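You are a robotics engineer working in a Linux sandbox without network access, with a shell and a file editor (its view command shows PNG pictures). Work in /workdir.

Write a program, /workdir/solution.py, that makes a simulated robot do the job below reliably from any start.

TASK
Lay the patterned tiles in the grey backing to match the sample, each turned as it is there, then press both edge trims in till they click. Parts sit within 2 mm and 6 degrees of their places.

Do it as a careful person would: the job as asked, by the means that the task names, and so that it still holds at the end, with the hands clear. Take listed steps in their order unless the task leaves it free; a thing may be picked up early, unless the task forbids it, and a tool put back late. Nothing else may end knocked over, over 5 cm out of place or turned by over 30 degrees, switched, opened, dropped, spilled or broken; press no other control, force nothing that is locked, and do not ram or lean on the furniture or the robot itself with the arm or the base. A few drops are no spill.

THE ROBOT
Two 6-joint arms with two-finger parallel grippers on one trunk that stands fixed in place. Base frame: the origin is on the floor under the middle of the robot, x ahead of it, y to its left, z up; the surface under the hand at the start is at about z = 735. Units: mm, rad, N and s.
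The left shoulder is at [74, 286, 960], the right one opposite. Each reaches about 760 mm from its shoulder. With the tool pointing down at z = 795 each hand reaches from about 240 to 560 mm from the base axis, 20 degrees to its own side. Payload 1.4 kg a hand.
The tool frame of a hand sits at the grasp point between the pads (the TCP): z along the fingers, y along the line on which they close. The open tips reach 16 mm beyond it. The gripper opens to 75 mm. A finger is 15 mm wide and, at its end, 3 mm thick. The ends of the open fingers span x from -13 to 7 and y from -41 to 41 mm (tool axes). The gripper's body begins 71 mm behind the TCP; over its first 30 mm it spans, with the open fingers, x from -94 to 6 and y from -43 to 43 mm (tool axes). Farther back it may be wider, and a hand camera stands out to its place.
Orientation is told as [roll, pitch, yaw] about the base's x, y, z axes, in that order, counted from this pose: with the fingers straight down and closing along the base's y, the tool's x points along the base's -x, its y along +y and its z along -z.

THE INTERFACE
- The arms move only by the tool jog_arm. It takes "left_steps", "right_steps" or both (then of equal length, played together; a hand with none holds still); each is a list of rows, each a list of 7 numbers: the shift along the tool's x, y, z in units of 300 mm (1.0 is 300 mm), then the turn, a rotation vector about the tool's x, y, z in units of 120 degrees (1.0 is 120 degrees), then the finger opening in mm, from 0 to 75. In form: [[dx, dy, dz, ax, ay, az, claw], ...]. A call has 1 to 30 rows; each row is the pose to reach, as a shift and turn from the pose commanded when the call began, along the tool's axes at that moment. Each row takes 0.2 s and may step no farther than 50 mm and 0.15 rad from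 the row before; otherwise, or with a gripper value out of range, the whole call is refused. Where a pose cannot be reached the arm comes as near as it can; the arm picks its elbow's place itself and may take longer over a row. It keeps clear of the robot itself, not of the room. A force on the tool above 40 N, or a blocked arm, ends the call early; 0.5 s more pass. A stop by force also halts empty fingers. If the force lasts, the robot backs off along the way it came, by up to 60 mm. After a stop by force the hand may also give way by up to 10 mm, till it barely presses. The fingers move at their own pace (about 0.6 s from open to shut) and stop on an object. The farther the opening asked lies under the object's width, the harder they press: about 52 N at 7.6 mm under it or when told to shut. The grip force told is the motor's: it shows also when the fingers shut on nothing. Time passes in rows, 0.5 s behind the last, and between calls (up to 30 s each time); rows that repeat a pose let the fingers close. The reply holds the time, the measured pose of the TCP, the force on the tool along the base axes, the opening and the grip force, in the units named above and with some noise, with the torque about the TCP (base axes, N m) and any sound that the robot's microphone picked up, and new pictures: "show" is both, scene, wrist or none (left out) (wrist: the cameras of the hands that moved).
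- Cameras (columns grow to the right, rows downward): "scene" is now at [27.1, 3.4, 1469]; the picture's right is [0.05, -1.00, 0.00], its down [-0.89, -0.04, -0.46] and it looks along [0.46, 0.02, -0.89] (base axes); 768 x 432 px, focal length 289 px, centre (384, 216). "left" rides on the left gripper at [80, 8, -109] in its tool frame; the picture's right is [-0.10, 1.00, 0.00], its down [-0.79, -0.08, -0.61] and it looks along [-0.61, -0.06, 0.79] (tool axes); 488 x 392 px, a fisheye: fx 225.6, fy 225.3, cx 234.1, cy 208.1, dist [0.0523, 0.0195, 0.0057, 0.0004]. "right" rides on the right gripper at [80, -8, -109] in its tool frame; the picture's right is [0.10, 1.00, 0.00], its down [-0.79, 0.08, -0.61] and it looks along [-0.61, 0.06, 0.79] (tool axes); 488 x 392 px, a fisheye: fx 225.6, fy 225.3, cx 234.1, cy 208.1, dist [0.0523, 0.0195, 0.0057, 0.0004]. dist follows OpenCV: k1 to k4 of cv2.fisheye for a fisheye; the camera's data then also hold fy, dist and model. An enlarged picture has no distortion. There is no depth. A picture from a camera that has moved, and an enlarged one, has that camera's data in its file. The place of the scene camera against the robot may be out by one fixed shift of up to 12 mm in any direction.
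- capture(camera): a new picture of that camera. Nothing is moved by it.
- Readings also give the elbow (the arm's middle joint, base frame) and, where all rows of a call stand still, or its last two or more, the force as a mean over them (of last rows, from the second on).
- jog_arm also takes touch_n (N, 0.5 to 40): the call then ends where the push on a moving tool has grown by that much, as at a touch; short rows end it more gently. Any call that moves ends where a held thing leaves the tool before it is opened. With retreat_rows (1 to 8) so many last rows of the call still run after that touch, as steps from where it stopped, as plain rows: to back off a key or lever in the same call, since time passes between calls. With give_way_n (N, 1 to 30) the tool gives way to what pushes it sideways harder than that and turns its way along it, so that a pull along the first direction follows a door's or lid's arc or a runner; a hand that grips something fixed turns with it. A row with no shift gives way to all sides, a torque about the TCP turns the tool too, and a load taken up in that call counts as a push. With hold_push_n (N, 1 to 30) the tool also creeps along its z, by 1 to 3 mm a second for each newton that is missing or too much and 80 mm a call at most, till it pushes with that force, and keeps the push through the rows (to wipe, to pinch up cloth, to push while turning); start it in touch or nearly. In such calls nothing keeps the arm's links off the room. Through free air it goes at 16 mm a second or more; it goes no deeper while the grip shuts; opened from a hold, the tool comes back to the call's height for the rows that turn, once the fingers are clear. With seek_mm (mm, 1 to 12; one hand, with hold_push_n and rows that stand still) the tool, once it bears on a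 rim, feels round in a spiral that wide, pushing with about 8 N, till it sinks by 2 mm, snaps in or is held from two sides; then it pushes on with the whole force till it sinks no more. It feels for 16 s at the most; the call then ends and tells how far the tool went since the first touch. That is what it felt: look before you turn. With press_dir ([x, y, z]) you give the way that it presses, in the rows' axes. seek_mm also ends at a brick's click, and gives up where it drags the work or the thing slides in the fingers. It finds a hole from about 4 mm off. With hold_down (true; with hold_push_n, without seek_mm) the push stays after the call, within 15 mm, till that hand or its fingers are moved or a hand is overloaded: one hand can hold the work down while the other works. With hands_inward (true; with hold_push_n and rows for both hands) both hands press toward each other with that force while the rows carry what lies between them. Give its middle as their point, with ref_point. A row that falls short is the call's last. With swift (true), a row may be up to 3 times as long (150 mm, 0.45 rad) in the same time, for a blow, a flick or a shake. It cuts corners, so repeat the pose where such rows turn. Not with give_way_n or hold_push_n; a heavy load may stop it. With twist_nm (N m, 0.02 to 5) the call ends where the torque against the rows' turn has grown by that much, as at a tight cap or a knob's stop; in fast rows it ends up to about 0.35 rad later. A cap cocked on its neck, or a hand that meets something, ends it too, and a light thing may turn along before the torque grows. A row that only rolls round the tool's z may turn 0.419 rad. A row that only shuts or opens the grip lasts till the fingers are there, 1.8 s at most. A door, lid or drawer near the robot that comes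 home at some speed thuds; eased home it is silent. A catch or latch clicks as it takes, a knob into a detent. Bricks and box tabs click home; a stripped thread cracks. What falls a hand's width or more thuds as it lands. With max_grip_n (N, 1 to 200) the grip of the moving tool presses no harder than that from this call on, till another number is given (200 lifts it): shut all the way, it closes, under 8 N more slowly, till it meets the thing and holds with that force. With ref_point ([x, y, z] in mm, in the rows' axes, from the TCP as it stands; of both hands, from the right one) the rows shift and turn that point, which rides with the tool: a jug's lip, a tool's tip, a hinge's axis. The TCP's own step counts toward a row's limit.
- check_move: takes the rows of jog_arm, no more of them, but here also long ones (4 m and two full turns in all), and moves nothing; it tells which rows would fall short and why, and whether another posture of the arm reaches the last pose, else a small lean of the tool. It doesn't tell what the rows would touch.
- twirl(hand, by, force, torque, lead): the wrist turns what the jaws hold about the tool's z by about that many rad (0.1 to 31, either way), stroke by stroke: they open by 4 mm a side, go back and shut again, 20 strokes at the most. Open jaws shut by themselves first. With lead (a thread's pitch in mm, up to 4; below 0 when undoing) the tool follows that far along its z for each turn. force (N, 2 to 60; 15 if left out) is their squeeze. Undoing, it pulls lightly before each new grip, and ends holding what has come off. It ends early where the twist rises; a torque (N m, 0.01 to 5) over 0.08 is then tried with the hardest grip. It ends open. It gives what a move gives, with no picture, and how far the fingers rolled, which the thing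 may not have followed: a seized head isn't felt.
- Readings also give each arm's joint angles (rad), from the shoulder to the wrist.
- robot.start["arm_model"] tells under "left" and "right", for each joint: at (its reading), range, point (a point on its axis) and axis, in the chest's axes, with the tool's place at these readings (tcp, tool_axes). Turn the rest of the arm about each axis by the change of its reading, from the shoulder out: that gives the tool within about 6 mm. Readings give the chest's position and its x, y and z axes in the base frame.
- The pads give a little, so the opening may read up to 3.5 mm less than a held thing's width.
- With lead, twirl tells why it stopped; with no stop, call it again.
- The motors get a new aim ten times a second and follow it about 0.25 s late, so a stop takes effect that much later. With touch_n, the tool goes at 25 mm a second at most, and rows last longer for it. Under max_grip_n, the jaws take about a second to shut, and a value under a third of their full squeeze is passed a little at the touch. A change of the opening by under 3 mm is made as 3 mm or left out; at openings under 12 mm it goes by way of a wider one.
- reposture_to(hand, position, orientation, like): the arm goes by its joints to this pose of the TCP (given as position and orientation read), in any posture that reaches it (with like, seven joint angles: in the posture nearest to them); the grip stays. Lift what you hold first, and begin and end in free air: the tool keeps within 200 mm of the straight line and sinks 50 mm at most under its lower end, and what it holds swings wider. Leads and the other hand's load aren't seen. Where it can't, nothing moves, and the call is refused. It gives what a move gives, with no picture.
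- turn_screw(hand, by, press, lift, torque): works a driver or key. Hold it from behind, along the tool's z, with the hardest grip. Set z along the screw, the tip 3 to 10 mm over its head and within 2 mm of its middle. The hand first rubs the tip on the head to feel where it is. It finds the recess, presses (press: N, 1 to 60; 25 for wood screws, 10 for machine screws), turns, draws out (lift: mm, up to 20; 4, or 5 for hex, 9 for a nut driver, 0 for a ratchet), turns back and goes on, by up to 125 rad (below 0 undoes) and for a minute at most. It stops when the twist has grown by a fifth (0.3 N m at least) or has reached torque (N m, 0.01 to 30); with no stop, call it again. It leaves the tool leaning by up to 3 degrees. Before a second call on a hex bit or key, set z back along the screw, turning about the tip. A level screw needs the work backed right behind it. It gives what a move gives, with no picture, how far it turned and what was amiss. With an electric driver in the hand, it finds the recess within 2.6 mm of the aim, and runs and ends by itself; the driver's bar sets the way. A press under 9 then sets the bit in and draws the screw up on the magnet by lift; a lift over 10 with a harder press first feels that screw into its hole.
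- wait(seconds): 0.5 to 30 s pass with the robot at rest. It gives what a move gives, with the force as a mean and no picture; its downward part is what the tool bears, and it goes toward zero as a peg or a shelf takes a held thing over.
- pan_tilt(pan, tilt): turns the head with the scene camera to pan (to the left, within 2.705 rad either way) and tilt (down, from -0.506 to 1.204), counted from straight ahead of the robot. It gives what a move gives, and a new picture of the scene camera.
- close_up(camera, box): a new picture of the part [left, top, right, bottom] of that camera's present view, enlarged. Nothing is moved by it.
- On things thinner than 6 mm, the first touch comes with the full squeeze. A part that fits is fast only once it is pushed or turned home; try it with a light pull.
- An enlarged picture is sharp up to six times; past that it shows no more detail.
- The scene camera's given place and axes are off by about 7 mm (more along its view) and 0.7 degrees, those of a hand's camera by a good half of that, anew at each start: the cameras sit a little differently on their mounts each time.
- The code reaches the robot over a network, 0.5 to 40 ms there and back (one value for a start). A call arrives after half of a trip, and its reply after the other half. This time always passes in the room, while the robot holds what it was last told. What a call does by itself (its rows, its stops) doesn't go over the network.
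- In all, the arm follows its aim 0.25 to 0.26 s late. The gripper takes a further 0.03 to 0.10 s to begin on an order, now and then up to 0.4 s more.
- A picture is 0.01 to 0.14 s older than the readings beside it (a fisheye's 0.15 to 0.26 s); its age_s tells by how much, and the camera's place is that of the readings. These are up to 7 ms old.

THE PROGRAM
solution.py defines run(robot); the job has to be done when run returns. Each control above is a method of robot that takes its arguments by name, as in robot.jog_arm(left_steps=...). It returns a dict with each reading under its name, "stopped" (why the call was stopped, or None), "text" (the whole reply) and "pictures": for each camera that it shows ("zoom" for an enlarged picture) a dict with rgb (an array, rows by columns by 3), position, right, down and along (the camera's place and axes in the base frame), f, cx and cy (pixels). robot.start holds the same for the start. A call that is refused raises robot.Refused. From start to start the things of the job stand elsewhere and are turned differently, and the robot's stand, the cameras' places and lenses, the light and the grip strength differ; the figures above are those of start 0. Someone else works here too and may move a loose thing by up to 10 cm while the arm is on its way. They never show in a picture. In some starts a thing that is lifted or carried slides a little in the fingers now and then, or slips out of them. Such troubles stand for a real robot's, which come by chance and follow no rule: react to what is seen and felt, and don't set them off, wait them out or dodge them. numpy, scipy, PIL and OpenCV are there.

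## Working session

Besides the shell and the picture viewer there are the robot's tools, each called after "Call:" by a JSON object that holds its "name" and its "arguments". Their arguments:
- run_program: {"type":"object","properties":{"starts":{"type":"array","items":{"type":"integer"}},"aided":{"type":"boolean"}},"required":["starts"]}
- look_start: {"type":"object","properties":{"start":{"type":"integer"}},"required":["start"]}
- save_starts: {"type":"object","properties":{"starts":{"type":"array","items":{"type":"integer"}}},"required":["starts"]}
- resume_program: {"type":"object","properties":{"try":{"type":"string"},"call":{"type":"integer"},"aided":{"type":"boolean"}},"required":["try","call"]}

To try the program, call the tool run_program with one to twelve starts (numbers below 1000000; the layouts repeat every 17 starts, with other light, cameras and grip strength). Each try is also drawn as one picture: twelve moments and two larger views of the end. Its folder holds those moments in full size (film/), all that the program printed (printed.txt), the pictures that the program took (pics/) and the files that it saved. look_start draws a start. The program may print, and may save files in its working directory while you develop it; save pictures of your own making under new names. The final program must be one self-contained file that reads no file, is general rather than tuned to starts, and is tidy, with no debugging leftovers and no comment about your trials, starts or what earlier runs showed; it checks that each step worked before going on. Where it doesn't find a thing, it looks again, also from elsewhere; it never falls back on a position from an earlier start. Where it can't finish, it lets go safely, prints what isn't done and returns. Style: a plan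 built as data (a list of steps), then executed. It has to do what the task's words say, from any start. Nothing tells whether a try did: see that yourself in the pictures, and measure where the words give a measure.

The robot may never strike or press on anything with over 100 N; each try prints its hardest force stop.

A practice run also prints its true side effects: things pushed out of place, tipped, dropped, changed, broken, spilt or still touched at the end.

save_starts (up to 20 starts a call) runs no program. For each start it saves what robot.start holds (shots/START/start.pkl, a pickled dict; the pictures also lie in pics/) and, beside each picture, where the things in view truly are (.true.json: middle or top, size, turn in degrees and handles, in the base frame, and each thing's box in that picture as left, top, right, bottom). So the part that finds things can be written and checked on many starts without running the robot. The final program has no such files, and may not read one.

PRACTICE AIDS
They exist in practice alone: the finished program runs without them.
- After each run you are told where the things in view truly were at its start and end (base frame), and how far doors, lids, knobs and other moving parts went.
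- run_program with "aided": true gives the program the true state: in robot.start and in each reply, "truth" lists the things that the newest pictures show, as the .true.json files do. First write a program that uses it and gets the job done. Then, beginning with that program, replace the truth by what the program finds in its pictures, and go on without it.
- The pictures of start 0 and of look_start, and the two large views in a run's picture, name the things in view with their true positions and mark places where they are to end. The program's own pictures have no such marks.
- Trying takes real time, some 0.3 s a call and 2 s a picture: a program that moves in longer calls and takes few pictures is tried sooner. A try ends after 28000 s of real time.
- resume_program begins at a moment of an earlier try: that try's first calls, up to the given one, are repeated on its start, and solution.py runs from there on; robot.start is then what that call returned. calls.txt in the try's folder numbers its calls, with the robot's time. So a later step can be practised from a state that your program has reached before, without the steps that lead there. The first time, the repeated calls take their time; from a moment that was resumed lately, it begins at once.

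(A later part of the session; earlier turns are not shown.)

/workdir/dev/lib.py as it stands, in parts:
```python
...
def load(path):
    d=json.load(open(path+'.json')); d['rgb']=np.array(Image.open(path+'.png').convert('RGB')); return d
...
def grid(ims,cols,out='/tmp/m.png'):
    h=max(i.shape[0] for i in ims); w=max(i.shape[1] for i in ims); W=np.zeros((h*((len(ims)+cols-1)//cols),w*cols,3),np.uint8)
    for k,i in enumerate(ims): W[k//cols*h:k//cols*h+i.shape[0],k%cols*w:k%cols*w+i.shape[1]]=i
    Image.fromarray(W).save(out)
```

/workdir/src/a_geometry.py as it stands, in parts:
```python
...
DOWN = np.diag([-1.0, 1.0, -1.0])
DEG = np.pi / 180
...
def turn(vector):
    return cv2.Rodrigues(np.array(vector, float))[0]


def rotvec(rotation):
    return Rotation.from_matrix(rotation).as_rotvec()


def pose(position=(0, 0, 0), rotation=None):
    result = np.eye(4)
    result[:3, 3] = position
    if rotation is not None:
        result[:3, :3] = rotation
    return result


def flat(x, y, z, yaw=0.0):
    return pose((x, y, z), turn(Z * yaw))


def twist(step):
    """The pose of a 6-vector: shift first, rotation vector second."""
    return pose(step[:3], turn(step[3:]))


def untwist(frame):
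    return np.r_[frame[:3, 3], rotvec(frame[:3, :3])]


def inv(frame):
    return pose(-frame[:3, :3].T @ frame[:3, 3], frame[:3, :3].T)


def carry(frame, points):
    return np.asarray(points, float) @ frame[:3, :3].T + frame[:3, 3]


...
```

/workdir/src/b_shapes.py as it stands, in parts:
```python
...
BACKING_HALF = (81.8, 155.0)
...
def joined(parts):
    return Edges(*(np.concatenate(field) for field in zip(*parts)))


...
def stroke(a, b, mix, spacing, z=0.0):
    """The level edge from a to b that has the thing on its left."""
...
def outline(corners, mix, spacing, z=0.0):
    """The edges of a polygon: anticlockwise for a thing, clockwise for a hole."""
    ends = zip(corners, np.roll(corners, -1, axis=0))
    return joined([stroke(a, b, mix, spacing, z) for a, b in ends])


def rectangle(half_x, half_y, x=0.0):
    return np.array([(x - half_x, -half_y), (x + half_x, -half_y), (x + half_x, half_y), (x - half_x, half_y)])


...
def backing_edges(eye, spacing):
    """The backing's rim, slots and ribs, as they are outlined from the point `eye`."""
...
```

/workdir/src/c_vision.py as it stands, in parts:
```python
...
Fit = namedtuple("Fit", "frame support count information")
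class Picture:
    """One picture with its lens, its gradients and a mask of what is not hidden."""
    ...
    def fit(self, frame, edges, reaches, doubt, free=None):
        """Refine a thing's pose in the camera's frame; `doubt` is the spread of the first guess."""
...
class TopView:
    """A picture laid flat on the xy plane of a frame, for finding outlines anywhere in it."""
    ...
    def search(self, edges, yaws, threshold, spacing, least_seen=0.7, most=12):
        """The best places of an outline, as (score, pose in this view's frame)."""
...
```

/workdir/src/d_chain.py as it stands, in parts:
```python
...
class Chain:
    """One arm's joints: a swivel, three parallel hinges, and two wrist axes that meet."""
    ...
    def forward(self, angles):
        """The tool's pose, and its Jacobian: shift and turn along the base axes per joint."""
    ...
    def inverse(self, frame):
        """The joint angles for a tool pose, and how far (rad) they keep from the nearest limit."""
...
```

```bash
cd /workdir; cat runs/005_start*/printed.txt; ls -la --time-style=full-iso runs/005_start*/out.pkl; cat > dev/c1.py <<'EOF'
exec(open('/workdir/dev/lib.py').read())
def rib_lines():
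    parts=[]
    for x in (-54,0,54): parts+= [stroke((x+2.5,135),(x+2.5,-135),'pale',18),stroke((x-2.5,-135),(x-2.5,135),'pale',18)]
    for y in (np.arange(6)-2.5)*54: parts+=[stroke((-54,y+2.5),(54,y+2.5),'pale',18),stroke((54,y-2.5),(-54,y-2.5),'pale',18)]
    parts.append(outline(rectangle(*BACKING_HALF),'pale',12))
    return joined(parts)
res={}
for s in(1,8,11):
    st,out=pickle.load(open(f'runs/005_start{s}/out.pkl','rb')); b=[t for t in st['truth'] if 'backing' in t['name']][0]['centre']
    K=flat(b[0],b[1],765); L=[]; last=None
    for tag,n,cmd,rep,d in out:
        if tag=='gap': continue
        pic=Picture(d); g=cv2.GaussianBlur(pic.rgb.max(2),(0,0),1); dark=cv2.dilate(cv2.morphologyEx((g<np.percentile(g,50)*.55).astype(np.uint8),cv2.MORPH_OPEN,np.ones((9,9))),np.ones((9,9))); pic.free[dark>0]=0
        best=None
        for tl in [None,(0,0),(4,0),(-4,0),(0,4),(0,-4)]:
            if tl is None:
                if last is None or tag=='cal': continue
                cands=[inv(pic.told)@last]
            else:
                cam=pose(pic.told[:3,3],turn(np.array([*tl,0])*DEG)@pic.told[:3,:3])
                V=TopView(pic,inv(cam)@K,(-130,130),(-200,200),2)
                cands=[inv(cam)@K@F for sc,F in V.search(rib_lines(),np.arange(-10,11,2)*DEG,0.05,30,least_seen=.3,most=3) if abs(F[:2,3]).max()<50]
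            for T in cands:
                for reaches in((9,7,5),(4,3,2,1.5)):
                    r=pic.fit(T,backing_edges(inv(T)[:3,3],4),reaches,[20,20,20,.06,.06,.1]); T=r.frame
                if best is None or r.count*r.support>best.count*best.support: best=r
            if best and best.support>.85: break
        if best is None: print(s,n,tag,'none'); continue
        last=pic.told@best.frame
        read=pose(rep[n+'_position'],Rotation.from_euler('xyz',rep[n+'_orientation']).as_matrix()@DOWN)
        true=K@inv(best.frame)@inv(pic.told)@read
        print(s,n,tag,'sup %.2f'%best.support,best.count,'read-cmd',read[:3,3]-cmd[:3,3],rotvec(read[:3,:3]@cmd[:3,:3].T)/DEG,'true-cmd',true[:3,3]-cmd[:3,3],rotvec(true[:3,:3]@cmd[:3,:3].T)/DEG)
        L.append((tag,n,cmd,read,pic.told,best,rep))
    res[s]=(st,K,[(a,b,c,d,e,tuple(f),g) for a,b,c,d,e,f,g in L])
pickle.dump(res,open('/tmp/cal.pkl','wb'))
EOF
python3 dev/c1.py > /tmp/c1.txt; grep "^1 " /tmp/c1.txt; grep "uni\|dith" /tmp/c1.txt | grep -v "^1 " | sed 's/read-cmd.*true-cmd//'
```

```text
-rw-r--r-- 1 agent agent 37735623 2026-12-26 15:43:03.903068778 +0000 runs/005_start1/out.pkl
-rw-r--r-- 1 agent agent 37736015 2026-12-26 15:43:12.515069190 +0000 runs/005_start11/out.pkl
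-rw-r--r-- 1 agent agent 37731153 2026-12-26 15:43:11.299069131 +0000 runs/005_start8/out.pkl
1 left cal sup 0.88 195 read-cmd [-1.   -0.65  3.6 ] [-0.21 -0.31 -0.69] true-cmd [4.91 8.87 0.28] [-1.39  0.61  6.18]
1 left again sup 0.89 197 read-cmd [-1.1  -0.55  3.6 ] [-0.21 -0.31 -0.69] true-cmd [4.9  8.99 0.18] [-1.42  0.6   6.18]
1 left cal sup 0.91 560 read-cmd [-0.39  2.66  0.5 ] [0.09 0.03 0.46] true-cmd [ 5.1   9.28 -5.41] [-2.64  2.72  6.14]
1 left again sup 0.90 556 read-cmd [-0.29  2.56  0.6 ] [0.09 0.03 0.34] true-cmd [ 5.14  9.12 -5.29] [-2.66  2.72  6.02]
1 left cal sup 0.97 846 read-cmd [1.51 0.09 1.2 ] [-0.25 -0.1   0.3 ] true-cmd [ 0.76  7.95 -7.21] [-1.05  1.75  7.21]
1 left cal sup 0.97 347 read-cmd [ 0.56  1.56 -1.2 ] [ 0.21 -0.29 -0.83] true-cmd [ 9.3   3.69 -4.74] [-1.25  0.69  6.13]
1 left cal sup 0.91 1013 read-cmd [ 0.46  0.82 -0.3 ] [0.18 0.2  0.39] true-cmd [ 4.22 -2.34 -4.96] [-3.76  2.41  6.51]
1 left cal sup 0.99 1064 read-cmd [-0.67  0.44  0.9 ] [-0.1   0.05  0.38] true-cmd [-9.68  9.27 -6.16] [-0.7   2.43  7.6 ]
1 left cal sup 0.86 456 read-cmd [ 1.03  1.86 -0.4 ] [-0.02  0.22 -0.16] true-cmd [ 8.49 13.81 -6.15] [-2.37  1.53  6.08]
1 left cal sup 0.82 510 read-cmd [-0.22  0.53 -2.2 ] [0.14 0.59 0.36] true-cmd [ -6.13   6.84 -10.99] [-1.07  1.35  7.48]
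1 left cal sup 0.99 347 read-cmd [-1.84 -0.27 -0.9 ] [ 0.26  0.33 -0.18] true-cmd [ 5.8   7.37 -4.52] [-0.62  1.88  6.8 ]
1 left cal sup 0.90 999 read-cmd [-0.16  1.47 -1.4 ] [ 0.34 -0.2   0.61] true-cmd [10.08  5.86 -3.98] [0.87 2.75 7.94]
1 left cal sup 0.88 433 read-cmd [-2.84  0.93  0.4 ] [-0.36  0.16  0.57] true-cmd [ 3.04  7.3  -5.85] [-3.21  2.4   6.27]
1 left cal sup 0.95 174 read-cmd [ 2.1  -0.48  2.6 ] [ 0.23 -0.33  0.13] true-cmd [ 8.79  2.69 -0.24] [-2.69  1.79  6.39]
1 left cal sup 1.00 554 read-cmd [ 1.53 -1.31 -1.3 ] [-0.17  0.03  0.32] true-cmd [ -5.7    8.83 -14.29] [-2.05  1.19  7.12]
1 left cal sup 0.37 300 read-cmd [-1.93  2.94  0.5 ] [ 0.21 -0.02  0.03] true-cmd [49.76 13.61 -8.6 ] [0.33 4.89 6.83]
1 left uni sup 0.85 829 read-cmd [ 1.3 -0.5  2.4] [ 0.4  -0.4   0.12] true-cmd [ 4.73  1.52 -1.4 ] [-0.3   1.87  7.01]
1 left uni sup 0.83 805 read-cmd [0.3 0.1 0.2] [ 0.29 -0.23  0.17] true-cmd [ 3.84  1.93 -3.44] [-0.38  2.02  7.04]
1 left uni sup 0.85 832 read-cmd [ 0.9 -0.9  2.4] [ 0.4  -0.29  0.17] true-cmd [ 4.37  0.92 -1.1 ] [-0.3   1.98  7.04]
1 left uni sup 0.83 815 read-cmd [0.  0.3 2.8] [ 0.29 -0.4   0.06] true-cmd [ 3.53  2.16 -0.77] [-0.43  1.84  6.93]
1 left uni sup 0.85 832 read-cmd [ 0.9 -1.2  1.8] [ 0.29 -0.57  0.23] true-cmd [ 4.55  0.9  -1.84] [-0.41  1.7   7.12]
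1 left uni sup 0.84 824 read-cmd [ 1.9 -0.7  1.9] [ 0.4  -0.4   0.12] true-cmd [ 5.43  1.19 -1.87] [-0.3   1.85  7.01]
1 left dither sup 0.83 808 read-cmd [ 0.8 -0.2 -0.3] [-0.   -0.11 -0.11] true-cmd [ 4.74  2.55 -3.99] [-0.74  2.11  6.93]
1 left dither sup 0.84 822 read-cmd [-0.6 -0.3 -0.1] [0.   0.11 0.  ] true-cmd [ 3.32  1.86 -3.61] [-0.74  2.35  7.  ]
1 left dither sup 0.83 806 read-cmd [-0.1  0.6 -0.4] [ 0.23  0.17 -0.  ] true-cmd [ 3.73  3.15 -4.17] [-0.54  2.43  7.02]
1 left dither sup 0.84 813 read-cmd [ 0.1  0.3 -0.1] [0.11 0.   0.23] true-cmd [ 3.99  2.87 -3.96] [-0.63  2.25  7.29]
1 left dither sup 0.84 824 read-cmd [-0.8 -0.4 -0.6] [ 0.06  0.11 -0.11] true-cmd [ 2.99  1.58 -4.19] [-0.68  2.39  6.86]
1 right cal sup 0.99 614 read-cmd [-0.93 -2.6   1.6 ] [-0.    0.07 -0.43] true-cmd [1.33 1.1  1.84] [-0.34 -2.07 -1.21]
1 right again sup 0.98 611 read-cmd [-0.83 -2.5   1.7 ] [-0.    0.07 -0.43] true-cmd [1.39 1.22 1.9 ] [-0.33 -2.09 -1.2 ]
1 right cal sup 0.88 710 read-cmd [-0.09  0.22  1.7 ] [ 0.5   0.03 -0.09] true-cmd [ 2.22 -2.26 -1.79] [ 0.41 -1.93 -0.69]
1 right again sup 0.87 717 read-cmd [-0.09  0.32  1.7 ] [ 0.5   0.03 -0.09] true-cmd [ 2.28 -2.09 -1.87] [ 0.43 -1.94 -0.68]
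1 right cal sup 0.87 465 read-cmd [-0.97  0.74 -2.2 ] [-0.12  0.28 -0.2 ] true-cmd [-0.12  7.57 -5.17] [ 0.09 -2.46 -0.48]
1 right cal sup 0.99 917 read-cmd [ 0.06  1.36 -1.3 ] [-0.11  0.63  0.45] true-cmd [2.05 4.01 1.59] [-0.27 -1.28 -0.13]
1 right cal sup 0.98 560 read-cmd [1.48 0.69 2.5 ] [ 0.62 -0.08 -0.91] true-cmd [-1.76  6.68  2.24] [ 0.96 -2.11 -1.56]
1 right cal sup 0.90 896 read-cmd [-0.94 -0.03 -2.4 ] [-0.43  0.27  0.35] true-cmd [ 0.83 -0.65 -9.03] [-1.16 -1.69  0.09]
1 right cal sup 0.62 523 read-cmd [-2.41  2.07 -4.2 ] [ 0.04  0.25 -0.17] true-cmd [  1.38   2.33 -12.73] [-0.46 -1.75 -0.6 ]
1 right cal sup 0.88 952 read-cmd [-0.5  1.5 -2.1] [-0.11  0.5   0.05] true-cmd [ 2.37  8.28 -6.28] [-0.52 -1.37 -0.38]
1 right cal sup 0.98 304 read-cmd [-2.33 -0.23 -4.8 ] [ 0.14  0.42 -0.44] true-cmd [-5.43  6.87 -5.56] [ 0.27 -1.86 -0.78]
1 right cal sup 0.82 823 read-cmd [ 0.5  -0.03 -1.5 ] [-0.08  0.41  0.27] true-cmd [ 3.22  2.21 -0.98] [-0.08 -1.09 -0.61]
1 right cal sup 0.64 599 read-cmd [-1.19  0.27  1.3 ] [ 0.33 -0.28  0.29] true-cmd [ 2.22  4.52 -6.43] [ 0.04 -2.38  0.07]
1 right cal sup 0.93 480 read-cmd [-0.6   0.83 -0.7 ] [-0.02  0.25  0.14] true-cmd [-1.99 -3.53 -2.99] [-0.62 -1.58 -0.09]
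1 right cal sup 0.94 801 read-cmd [-0.79 -3.01  1.8 ] [ 0.38  0.28 -0.74] true-cmd [-0.24 -8.08 -0.09] [-0.1  -1.6  -1.48]
1 right cal sup 0.94 446 read-cmd [ 0.21 -2.05  1.7 ] [ 0.53  0.02 -0.4 ] true-cmd [ 2.55 -4.04  2.53] [ 0.51 -1.93 -1.04]
1 right uni sup 0.89 874 read-cmd [0.3 1.  3.3] [-0.   -0.57 -0.11] true-cmd [3.87 2.44 1.12] [-0.37 -2.66 -0.6 ]
1 right uni sup 0.87 861 read-cmd [0.7 1.9 2.2] [-0.23 -0.4  -0.06] true-cmd [4.37 3.1  0.1 ] [-0.63 -2.5  -0.57]
1 right uni sup 0.89 877 read-cmd [0.5 1.8 3. ] [-0.   -0.4  -0.23] true-cmd [3.87 3.39 1.04] [-0.38 -2.51 -0.69]
1 right uni sup 0.88 865 read-cmd [0.9 0.4 2.7] [ 0.11 -0.57  0.  ] true-cmd [4.48 1.85 0.63] [-0.28 -2.66 -0.45]
1 right uni sup 0.88 861 read-cmd [-0.1  0.5  1. ] [-0.   -0.29 -0.11] true-cmd [ 3.34  1.96 -0.94] [-0.41 -2.34 -0.57]
1 right uni sup 0.88 863 read-cmd [0.3 1.  3. ] [ 0.11 -0.29 -0.11] true-cmd [3.92 2.41 0.91] [-0.26 -2.41 -0.57]
1 right dither sup 0.88 866 read-cmd [0.2 0.5 1. ] [ 0.11 -0.   -0.11] true-cmd [ 4.63  1.12 -1.34] [-0.29 -2.08 -0.71]
1 right dither sup 0.87 862 read-cmd [0.5 0.  0.9] [ 0.23 -0.   -0.11] true-cmd [ 4.75  0.71 -1.54] [-0.12 -2.1  -0.71]
1 right dither sup 0.86 851 read-cmd [ 0.  -0.3 -0.8] [ 0.23  0.11 -0.  ] true-cmd [ 4.39  0.07 -3.19] [-0.15 -1.93 -0.62]
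1 right dither sup 0.88 863 read-cmd [-0.4 -0.1 -0.6] [ 0.11  0.11 -0.  ] true-cmd [ 3.58  1.05 -2.89] [-0.27 -1.97 -0.51]
1 right dither sup 0.88 869 read-cmd [ 0.6  0.1 -0.2] [ 0.11 -0.11  0.11] true-cmd [ 4.97  0.57 -2.52] [-0.29 -2.16 -0.48]
8 left uni sup 0.96 863  [3.08 4.84 2.82] [0.01 0.75 0.6 ]
8 left uni sup 0.96 857  [3.03 5.59 2.85] [0.16 0.48 0.67]
8 left uni sup 0.95 858  [3.51 5.64 3.14] [0.15 0.37 0.73]
8 left uni sup 0.95 852  [3.36 5.27 2.63] [0.21 0.72 0.57]
8 left uni sup 0.95 855  [2.94 5.08 3.72] [0.15 0.43 0.83]
8 left uni sup 0.96 866  [2.74 4.45 3.54] [0.26 0.76 0.86]
8 left dither sup 0.95 852  [ 3.25  7.82 -1.16] [-0.04  1.08  0.85]
8 left dither sup 0.96 855  [ 2.6   6.47 -0.33] [-0.1  1.1  0.4]
8 left dither sup 0.95 846  [3.93 7.56 0.31] [0.08 1.2  0.81]
8 left dither sup 0.95 852  [2.73 7.22 0.44] [0.1  0.95 0.77]
8 left dither sup 0.95 852  [2.41 6.74 0.7 ] [-0.2   1.04  0.63]
8 right uni sup 0.98 937  [-6.8  -1.67 11.88] [-0.13 -2.1  -0.91]
8 right uni sup 0.98 935  [-7.69 -0.56 13.03] [-0.26 -2.18 -0.67]
8 right uni sup 0.98 933  [-7.89 -0.49 12.06] [-0.2  -1.96 -0.92]
8 right uni sup 0.98 935  [-6.96 -1.11 12.22] [-0.18 -2.08 -1.14]
8 right uni sup 0.97 928  [-7.11 -1.22 11.84] [-0.17 -1.86 -1.04]
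8 right uni sup 0.98 928  [-7.77 -1.02 12.27] [-0.26 -1.96 -0.78]
8 right dither sup 0.97 930  [-5.8  -4.14  8.54] [-0.26 -1.46 -1.13]
8 right dither sup 0.97 918  [-8.03 -2.97  8.14] [-0.3  -1.29 -0.93]
8 right dither sup 0.97 924  [-6.53 -3.    9.74] [-0.26 -1.57 -1.05]
8 right dither sup 0.98 924  [-7.76 -3.    9.84] [-0.29 -1.57 -0.79]
8 right dither sup 0.98 928  [-7.1  -2.69 10.13] [-0.15 -1.32 -0.89]
11 left uni sup 0.86 809  [ 6.29  8.57 -1.64] [ 4.83  0.2  -3.37]
11 left uni sup 0.89 806  [ 5.94  8.97 -1.84] [ 4.99  0.43 -3.41]
11 left uni sup 0.87 816  [ 6.04  8.78 -2.13] [ 4.95  0.37 -3.21]
11 left uni sup 0.87 818  [ 6.08  8.69 -2.28] [ 4.71  0.5  -3.2 ]
11 left uni sup 0.89 804  [ 5.94  8.64 -2.38] [ 4.87  0.51 -3.4 ]
11 left uni sup 0.87 814  [ 6.17  8.87 -1.58] [ 5.09  0.26 -3.33]
11 left dither sup 0.86 798  [ 4.38 10.14 -5.69] [ 4.71  1.01 -3.51]
11 left dither sup 0.86 792  [ 5.25  9.6  -5.92] [ 4.52  0.68 -3.46]
11 left dither sup 0.86 807  [ 5.44 10.16 -5.27] [ 4.62  0.92 -3.51]
11 left dither sup 0.89 807  [ 5.63 10.6  -5.74] [ 4.61  0.77 -3.31]
11 left dither sup 0.87 805  [ 5.44 10.58 -5.04] [ 4.64  0.92 -3.44]
11 right uni sup 0.86 841  [ 3.36 -3.82  1.53] [0.99 2.2  1.96]
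11 right uni sup 0.86 849  [ 3.8  -4.04  1.51] [1.05 2.52 2.09]
11 right uni sup 0.86 846  [ 3.73 -4.17  1.48] [1.38 2.53 1.91]
11 right uni sup 0.87 857  [ 4.87 -3.59  2.15] [1.1  2.2  2.09]
11 right uni sup 0.86 843  [ 3.52 -3.98  1.04] [1.3  2.3  1.87]
11 right uni sup 0.87 854  [ 5.28 -3.77  2.39] [1.02 2.22 1.87]
11 right dither sup 0.84 825  [ 4.31 -5.08  0.37] [1.5  2.85 2.03]
11 right dither sup 0.85 838  [ 4.02 -4.77 -1.62] [1.39 2.73 1.97]
11 right dither sup 0.84 828  [ 4.81 -4.72 -1.19] [1.51 2.69 2.06]
11 right dither sup 0.85 842  [ 4.62 -5.21 -1.28] [1.26 2.6  1.97]
11 right dither sup 0.84 834  [ 4.6 -5.7 -0.4] [1.14 2.6  1.92]
```

```bash
cd /workdir; cat > dev/c2.py <<'EOF'
exec(open('/workdir/dev/lib.py').read())
from scipy.optimize import least_squares
res=pickle.load(open('/tmp/cal.pkl','rb'))
for s,(st,K,L) in res.items():
  for n in('left','right'):
    C=Chain(st,n); D=[]
    for tag,m,cmd,read,told,f,rep in L:
        f=Fit(*f)
        if m!=n or f.support<.8 or tag=='again' or (tag!='cal' and sum(d[0]==tag for d in D)>=1): continue
        q=C.inverse(read)[0]; qc=C.inverse(cmd)[0]
        D.append((tag,q,np.tanh((qc-q)/.003),K@inv(f.frame),inv(read)@told))
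    Xm=D[0][4]
    def grav(q):
        T,J=C.forward(q); w=carry(T,C.wrist_in_tool*.6)
        return (J[2]+np.cross(J[3:].T,w-T[:3,3])[:,2])/400
    G=[grav(d[1]) for d in D]
    def r(x,use):
        o=[]
        for (tag,q,sg,cam,_),g in zip(D,G):
            T=C.forward(q+x[:6]+use[0]*x[12:18]*g+use[1]*x[18:24]*sg)[0]
            e=inv(T)@cam@inv(Xm@twist(x[6:12]))
            o.append(untwist(e)*[1,1,1,250,250,250])
        return np.r_[np.concatenate(o),x[:6]/.04*.5,x[6:9]/3*.5,x[9:12]/.005*.5,x[12:18]/.02*.5,x[18:24]/.005*.5]
    for use in((0,0),(1,0),(1,1)):
        o=least_squares(r,np.zeros(24),args=(use,)); e=o.fun[:6*len(D)].reshape(-1,6)/[1,1,1,250*DEG,250*DEG,250*DEG]
        print(s,n,len(D),use,'rms',np.sqrt((e**2).mean(0)),'off',o.x[:6]/DEG,'X',o.x[6:9],o.x[9:12]/DEG,*(['sag',o.x[13:17]/DEG,'play',o.x[18:]/DEG] if use[1] else []))
EOF
python3 dev/c2.py; cat > dev/f2.py <<'EOF'
exec(open('/workdir/dev/lib.py').read())
ims=[]
for s in(1,8):
    st,out=pickle.load(open(f'runs/005_start{s}/out.pkl','rb'))
    for tag,n,cmd,rep,d in out:
        if tag=='gap': ims.append(d['rgb']); print(rep[n+'_finger_gap'],d['f'],d['cx'],d['cy'])
grid(ims[:9],3)
EOF
python3 dev/f2.py
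```

```text
1 left 15 (0, 0) rms [1.89 2.16 1.88 0.27 0.27 0.21] off [-2.33  1.05 -0.64  1.23 -1.74  4.64] X [-3.37  0.36  2.83] [ 0.04 -0.08 -0.08]
1 left 15 (1, 0) rms [1.9  2.   1.5  0.32 0.2  0.2 ] off [-2.32  1.44 -1.71  1.34 -1.7   4.64] X [-3.23 -0.17  3.11] [ 0.16 -0.06 -0.08]
1 left 15 (1, 1) rms [1.89 1.95 1.45 0.3  0.19 0.17] off [-2.25  1.55 -1.88  1.34 -1.7   4.63] X [-3.   -0.1   3.24] [ 0.17 -0.04 -0.06] sag [ 0.71 -1.92 -0.01 -4.1 ] play [-0.14  0.07  0.08 -0.05  0.03 -0.13]
1 right 14 (0, 0) rms [0.93 1.57 1.68 0.25 0.26 0.18] off [ 0.75 -0.67  1.87 -2.41  1.44  1.08] X [-0.31  4.23  1.47] [-0.21 -0.13 -0.05]
1 right 14 (1, 0) rms [0.73 1.33 1.21 0.22 0.2  0.17] off [ 0.78 -2.71  1.74 -2.07  1.49  1.13] X [-0.09  2.97  3.91] [-0.06 -0.06 -0.01]
1 right 14 (1, 1) rms [0.62 1.09 1.25 0.21 0.2  0.15] off [ 0.81 -2.54  1.71 -2.14  1.55  1.1 ] X [-0.21  3.31  3.4 ] [-0.06 -0.05 -0.  ] sag [-1.46 -0.39 -1.8  -1.48] play [-0.14  0.02  0.02  0.02 -0.09 -0.14]
8 left 16 (0, 0) rms [11.13  3.99  1.53  0.22  0.17  0.17] off [-0.02  0.25 -1.61  2.26 -0.66  0.55] X [5.59 0.78 7.04] [ 0.08  0.16 -0.02]
8 left 16 (1, 0) rms [10.96  3.99  1.66  0.19  0.19  0.17] off [ 0.03 -0.64 -3.44  2.46 -0.62  0.61] X [5.65 0.11 8.33] [0.23 0.18 0.01]
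8 left 16 (1, 1) rms [10.04  4.07  1.86  0.32  0.47  0.26] off [-0.03 -1.37 -3.35  1.97 -0.52  0.64] X [5.56 0.74 6.51] [ 0.46  0.11 -0.01] sag [-1.75 -3.26 -0.57 -8.62] play [ 0.14 -0.05  0.44  0.69  0.53  0.08]
8 right 15 (0, 0) rms [1.24 1.04 1.58 0.23 0.22 0.15] off [ 0.36 -0.55  1.65 -2.    0.83  1.18] X [ -2.03   1.03 -14.54] [-0.44 -0.13 -0.01]
8 right 15 (1, 0) rms [0.97 0.98 0.99 0.23 0.21 0.15] off [ 0.3  -2.22  2.2  -1.55  0.77  1.13] X [ -1.91  -0.52 -12.69] [-0.32 -0.13 -0.02]
8 right 15 (1, 1) rms [0.8  0.68 0.86 0.22 0.22 0.12] off [ 0.34 -2.24  2.23 -1.52  0.78  1.15] X [ -2.09  -0.7  -12.57] [-0.34 -0.13 -0.01] sag [-1.37  1.36 -3.49 -0.94] play [-0.16  0.   -0.12 -0.12 -0.08  0.04]
11 left 16 (0, 0) rms [10.77  3.77  2.84  0.32  0.22  0.21] off [ 1.44  1.89 -5.18  6.08  3.72 -1.94] X [ 3.49 -7.91 14.04] [ 0.34 -0.03  0.01]
11 left 16 (1, 0) rms [10.58  3.68  2.26  0.29  0.33  0.21] off [ 1.45  2.89 -8.05  6.06  3.79 -1.93] X [ 3.49 -8.22 13.95] [ 0.49 -0.06 -0.  ]
11 left 16 (1, 1) rms [10.09  3.24  2.3   0.31  0.51  0.32] off [ 1.47  2.31 -8.65  6.23  4.   -1.92] X [ 3.34 -9.07 14.19] [ 0.64 -0.12 -0.09] sag [ 0.52 -5.65  3.06 -7.92] play [ 0.23 -0.15  0.09 -0.31  0.49 -0.01]
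11 right 15 (0, 0) rms [1.5  1.45 1.1  0.22 0.19 0.13] off [-1.41  1.3  -1.26  1.87 -2.4  -3.46] X [-1.1   4.41  2.42] [-0.23  0.26  0.15]
11 right 15 (1, 0) rms [1.37 1.39 0.74 0.25 0.15 0.12] off [-1.4   1.91 -2.22  1.94 -2.42 -3.44] X [-1.21  4.19  2.43] [-0.19  0.24  0.14]
11 right 15 (1, 1) rms [1.06 1.21 0.7  0.26 0.13 0.12] off [-1.4   1.98 -2.28  1.97 -2.39 -3.42] X [-1.48  4.08  2.56] [-0.22  0.26  0.16] sag [ 0.65 -1.58 -0.67  0.69] play [-0.2  -0.01 -0.03  0.   -0.16 -0.04]
75.1 531.7 241.2 278.7
50.0 531.7 241.2 278.7
25.2 531.7 241.2 278.7
75.1 531.7 241.2 278.7
50.0 531.7 241.2 278.7
25.2 531.7 241.2 278.7
74.9 531.7 241.2 278.7
49.9 531.7 241.2 278.7
25.0 531.7 241.2 278.7
74.9 531.7 241.2 278.7
49.9 531.7 241.2 278.7
25.0 531.7 241.2 278.7
```

View /tmp/m.png

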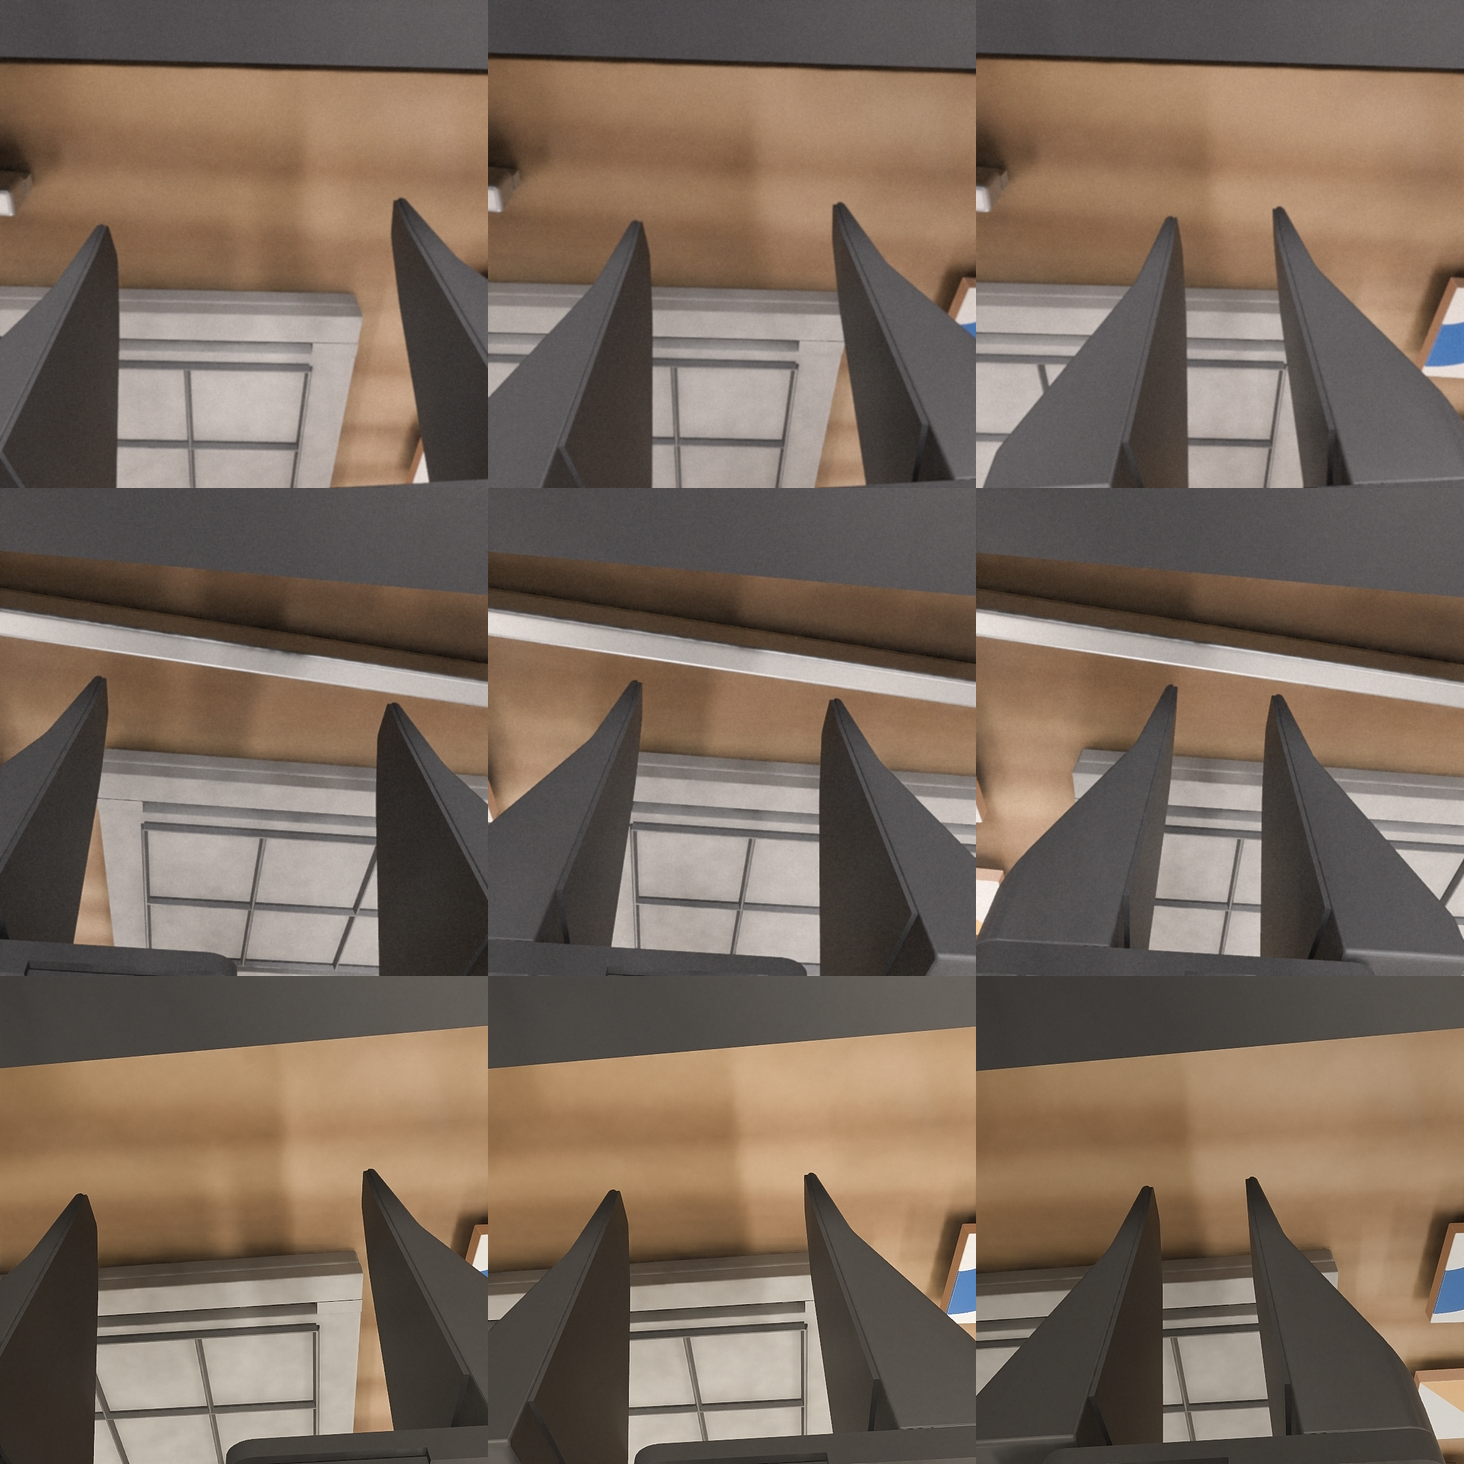

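```bash
cd /workdir; ls; ls dev src runs; cat src/a_geometry.py src/b_shapes.py
```

```text
dev
pics
runs
shots
solution.py
src
start0
dev:
an1.py
arm0.py
base.py
c1.py
c2.py
f1.py
f2.py
g1.py
g2.py
g3.py
g4.py
kin.py
lib.py
mont.py
t1.py
t2.py
vis0.py

runs:
002_start1
003_start7
004_start7
005_start1
005_start11
005_start8

src:
a_geometry.py
b_shapes.py
c_vision.py
d_chain.py
"""Lay patterned tiles in a backing as the sample shows, then press in two edge trims.

Every position that matters is measured with the hand cameras, by fitting the
edges of known shapes.  The kit frame sits in the middle of the backing's floor:
x points at the sample, y runs along the rows and z is up.  Units: mm, rad, N.
"""
import itertools
from collections import namedtuple

import cv2
import numpy as np
from scipy.optimize import linear_sum_assignment
from scipy.spatial.transform import Rotation

# ---------------------------------------------------------------- geometry

X, Y, Z = np.eye(3)
DOWN = np.diag([-1.0, 1.0, -1.0])
DEG = np.pi / 180
QUARTER = np.pi / 2


def turn(vector):
    return cv2.Rodrigues(np.array(vector, float))[0]


def rotvec(rotation):
    return Rotation.from_matrix(rotation).as_rotvec()


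def pose(position=(0, 0, 0), rotation=None):
    result = np.eye(4)
    result[:3, 3] = position
    if rotation is not None:
        result[:3, :3] = rotation
    return result


def flat(x, y, z, yaw=0.0):
    return pose((x, y, z), turn(Z * yaw))


def twist(step):
    """The pose of a 6-vector: shift first, rotation vector second."""
    return pose(step[:3], turn(step[3:]))


def untwist(frame):
    return np.r_[frame[:3, 3], rotvec(frame[:3, :3])]


def inv(frame):
    return pose(-frame[:3, :3].T @ frame[:3, 3], frame[:3, :3].T)


def carry(frame, points):
    return np.asarray(points, float) @ frame[:3, :3].T + frame[:3, 3]


def raised(frame, height):
    return pose(Z * height) @ frame


def heading(frame):
    return np.arctan2(frame[1, 0], frame[0, 0])


def tilt(frame):
    return np.arccos(np.clip(frame[2, 2], -1, 1))


def wrap(angle, period=2 * np.pi):
    return (angle + period / 2) % period - period / 2


def between(a, b, share):
    """The pose part way along the straight, evenly turning path from a to b."""
    spin = rotvec(a[:3, :3].T @ b[:3, :3])
    return pose(a[:3, 3] + share * (b[:3, 3] - a[:3, 3]), a[:3, :3] @ turn(share * spin))


def box(x, y, z):
    """Points on the edges of a box that is given by three (low, high) ranges."""
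    return np.array(list(itertools.product(np.linspace(*x, 3), np.linspace(*y, 3), z)))


def norm(vectors):
    return np.linalg.norm(vectors, axis=-1)


# ---------------------------------------------------------------- shapes

PITCH, RIB_HALF, RIB_WALL, RIB_TOP = 54.0, 1.5, 2.2, 4.2
BACKING_HALF = (81.8, 155.0)
SLOT_X, SLOT_HALF = 64.05, (3.6, 135.6)
BOARD_Z = -18.0
TILE_HALF, TILE_THICK = 25.0, 8.0
TRIM_HALF, TRIM_HEAD, TRIM_HEIGHT = (5.5, 135.0), 14.0, 21.0
CELLS = [((row - 0.5) * PITCH, (column - 2) * PITCH) for row in range(2) for column in range(5)]

# Colour mixes, each of which is higher inside its thing than around it.
MIXES = {"pale": (0.0, 0.3, 0.7), "blue": (-0.7, 0.0, 0.7),
         "green": (-0.9, 1.0, -0.1), "yellow": (0.45, 0.45, -0.9), "dark": (-0.3, -0.4, -0.3)}
MIX_NAMES = list(MIXES)
MIX_WEIGHTS = np.array(list(MIXES.values()), np.float32)
KINDS = ("blue", "green", "yellow")

# Points on an outline, the way into the thing there, the way along it, and the mix.
Edges = namedtuple("Edges", "points inward along mix")


def joined(parts):
    return Edges(*(np.concatenate(field) for field in zip(*parts)))


def chosen(edges, keep):
    return Edges(*(field[keep] for field in edges))


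def placed(frame, edges):
    rotation = frame[:3, :3].T
    return Edges(carry(frame, edges.points), edges.inward @ rotation, edges.along @ rotation, edges.mix)


def stroke(a, b, mix, spacing, z=0.0):
    """The level edge from a to b that has the thing on its left."""
    a, b = np.r_[a, z], np.r_[b, z]
    count = max(1, round(norm(b - a) / spacing))
    along = np.tile((b - a) / norm(b - a), (count, 1))
    points = a + np.outer((np.arange(count) + 0.5) / count, b - a)
    return Edges(points, np.cross(Z, along), along, np.full(count, MIX_NAMES.index(mix)))


def outline(corners, mix, spacing, z=0.0):
    """The edges of a polygon: anticlockwise for a thing, clockwise for a hole."""
    ends = zip(corners, np.roll(corners, -1, axis=0))
    return joined([stroke(a, b, mix, spacing, z) for a, b in ends])


def rectangle(half_x, half_y, x=0.0):
    return np.array([(x - half_x, -half_y), (x + half_x, -half_y), (x + half_x, half_y), (x - half_x, half_y)])


def pattern(kind):
    """The coloured polygon on a tile's top."""
    h = TILE_HALF
    if kind == "yellow":
        return np.array([(-h, -h), (h, -h), (-h, h)])
    if kind == "green":
        return np.array([(-h, -h), (h, -h), (0, 20.0)])
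    angles = np.linspace(0, QUARTER, 25)
    ring = np.c_[np.cos(angles), np.sin(angles)]
    return np.r_[44.0 * ring, 19.0 * ring[::-2]] - h


def tile_edges(kind, spacing):
    """A tile's top, whose middle is the origin of the tile's frame."""
    patch = pattern(kind)
    rim = outline(rectangle(TILE_HALF, TILE_HALF), "pale", spacing)
    inside = (rim.points + 0.3 * rim.inward)[:, :2]
    depth = np.array([cv2.pointPolygonTest(patch.astype(np.float32), tuple(p), True) for p in inside])
    colour = outline(patch, kind, spacing)
    thinning = max(1, round(spacing / 2.9)) if kind == "blue" else 1
    on_rim = np.abs(colour.points).max(axis=1) > TILE_HALF - 0.01
    colour = chosen(colour, on_rim | (np.arange(len(on_rim)) % thinning == 0))
    return joined([chosen(rim, depth < -1.5), colour])


def trim_edges(spacing):
    """A trim's top, whose middle is the origin of the trim's frame; y runs along it."""
    half_x, half_y = TRIM_HALF[0] - 0.5, TRIM_HALF[1] - 0.5
    side = stroke((half_x, -half_y), (half_x, half_y), "pale", spacing, -0.5)
    end = stroke((3.5, half_y), (-3.5, half_y), "pale", spacing / 5, -0.5)
    half = joined([side, end])
    return joined([half, placed(flat(0, 0, 0, np.pi), half)])


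def backing_edges(eye, spacing):
    """The backing's rim, slots and ribs, as they are outlined from the point `eye`."""
    parts = [outline(rectangle(*BACKING_HALF), "pale", spacing)]
    parts += [outline(rectangle(*SLOT_HALF, x)[::-1], "pale", spacing) for x in (-SLOT_X, SLOT_X)]
    section = np.array([(-RIB_HALF, 0), (-RIB_HALF, RIB_WALL), (0, RIB_TOP), (RIB_HALF, RIB_WALL), (RIB_HALF, 0)])
    for axis, across, lengthwise in ((0, 2, 5), (1, 5, 2)):
        normal, along = np.eye(3)[axis], np.eye(3)[1 - axis]
        offsets = np.linspace(-21, 21, round(42 / spacing) + 1)
        stations = np.add.outer((np.arange(lengthwise) - (lengthwise - 1) / 2) * PITCH, offsets).ravel()
        ones = np.ones((len(stations), 1))
        for place in (np.arange(across + 1) - across / 2) * PITCH:
            slope = (place + section[:, 0] - eye[axis]) / (eye[2] - section[:, 1])
            for (offset, z), side in ((section[slope.argmin()], -1), (section[slope.argmax()], 1)):
                points = np.outer(stations, along) + normal * (place + offset) + Z * z
                parts.append(Edges(points, ones * normal * side, ones * along, np.zeros(len(stations), int)))
    return joined(parts)


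TILE_BODY = box((-TILE_HALF, TILE_HALF), (-TILE_HALF, TILE_HALF), (-TILE_THICK, 0))
TRIM_PIECES = [box((-TRIM_HALF[0], TRIM_HALF[0]), (y, y + 45), (-TRIM_HEIGHT, 0)) for y in range(-135, 135, 45)]
```

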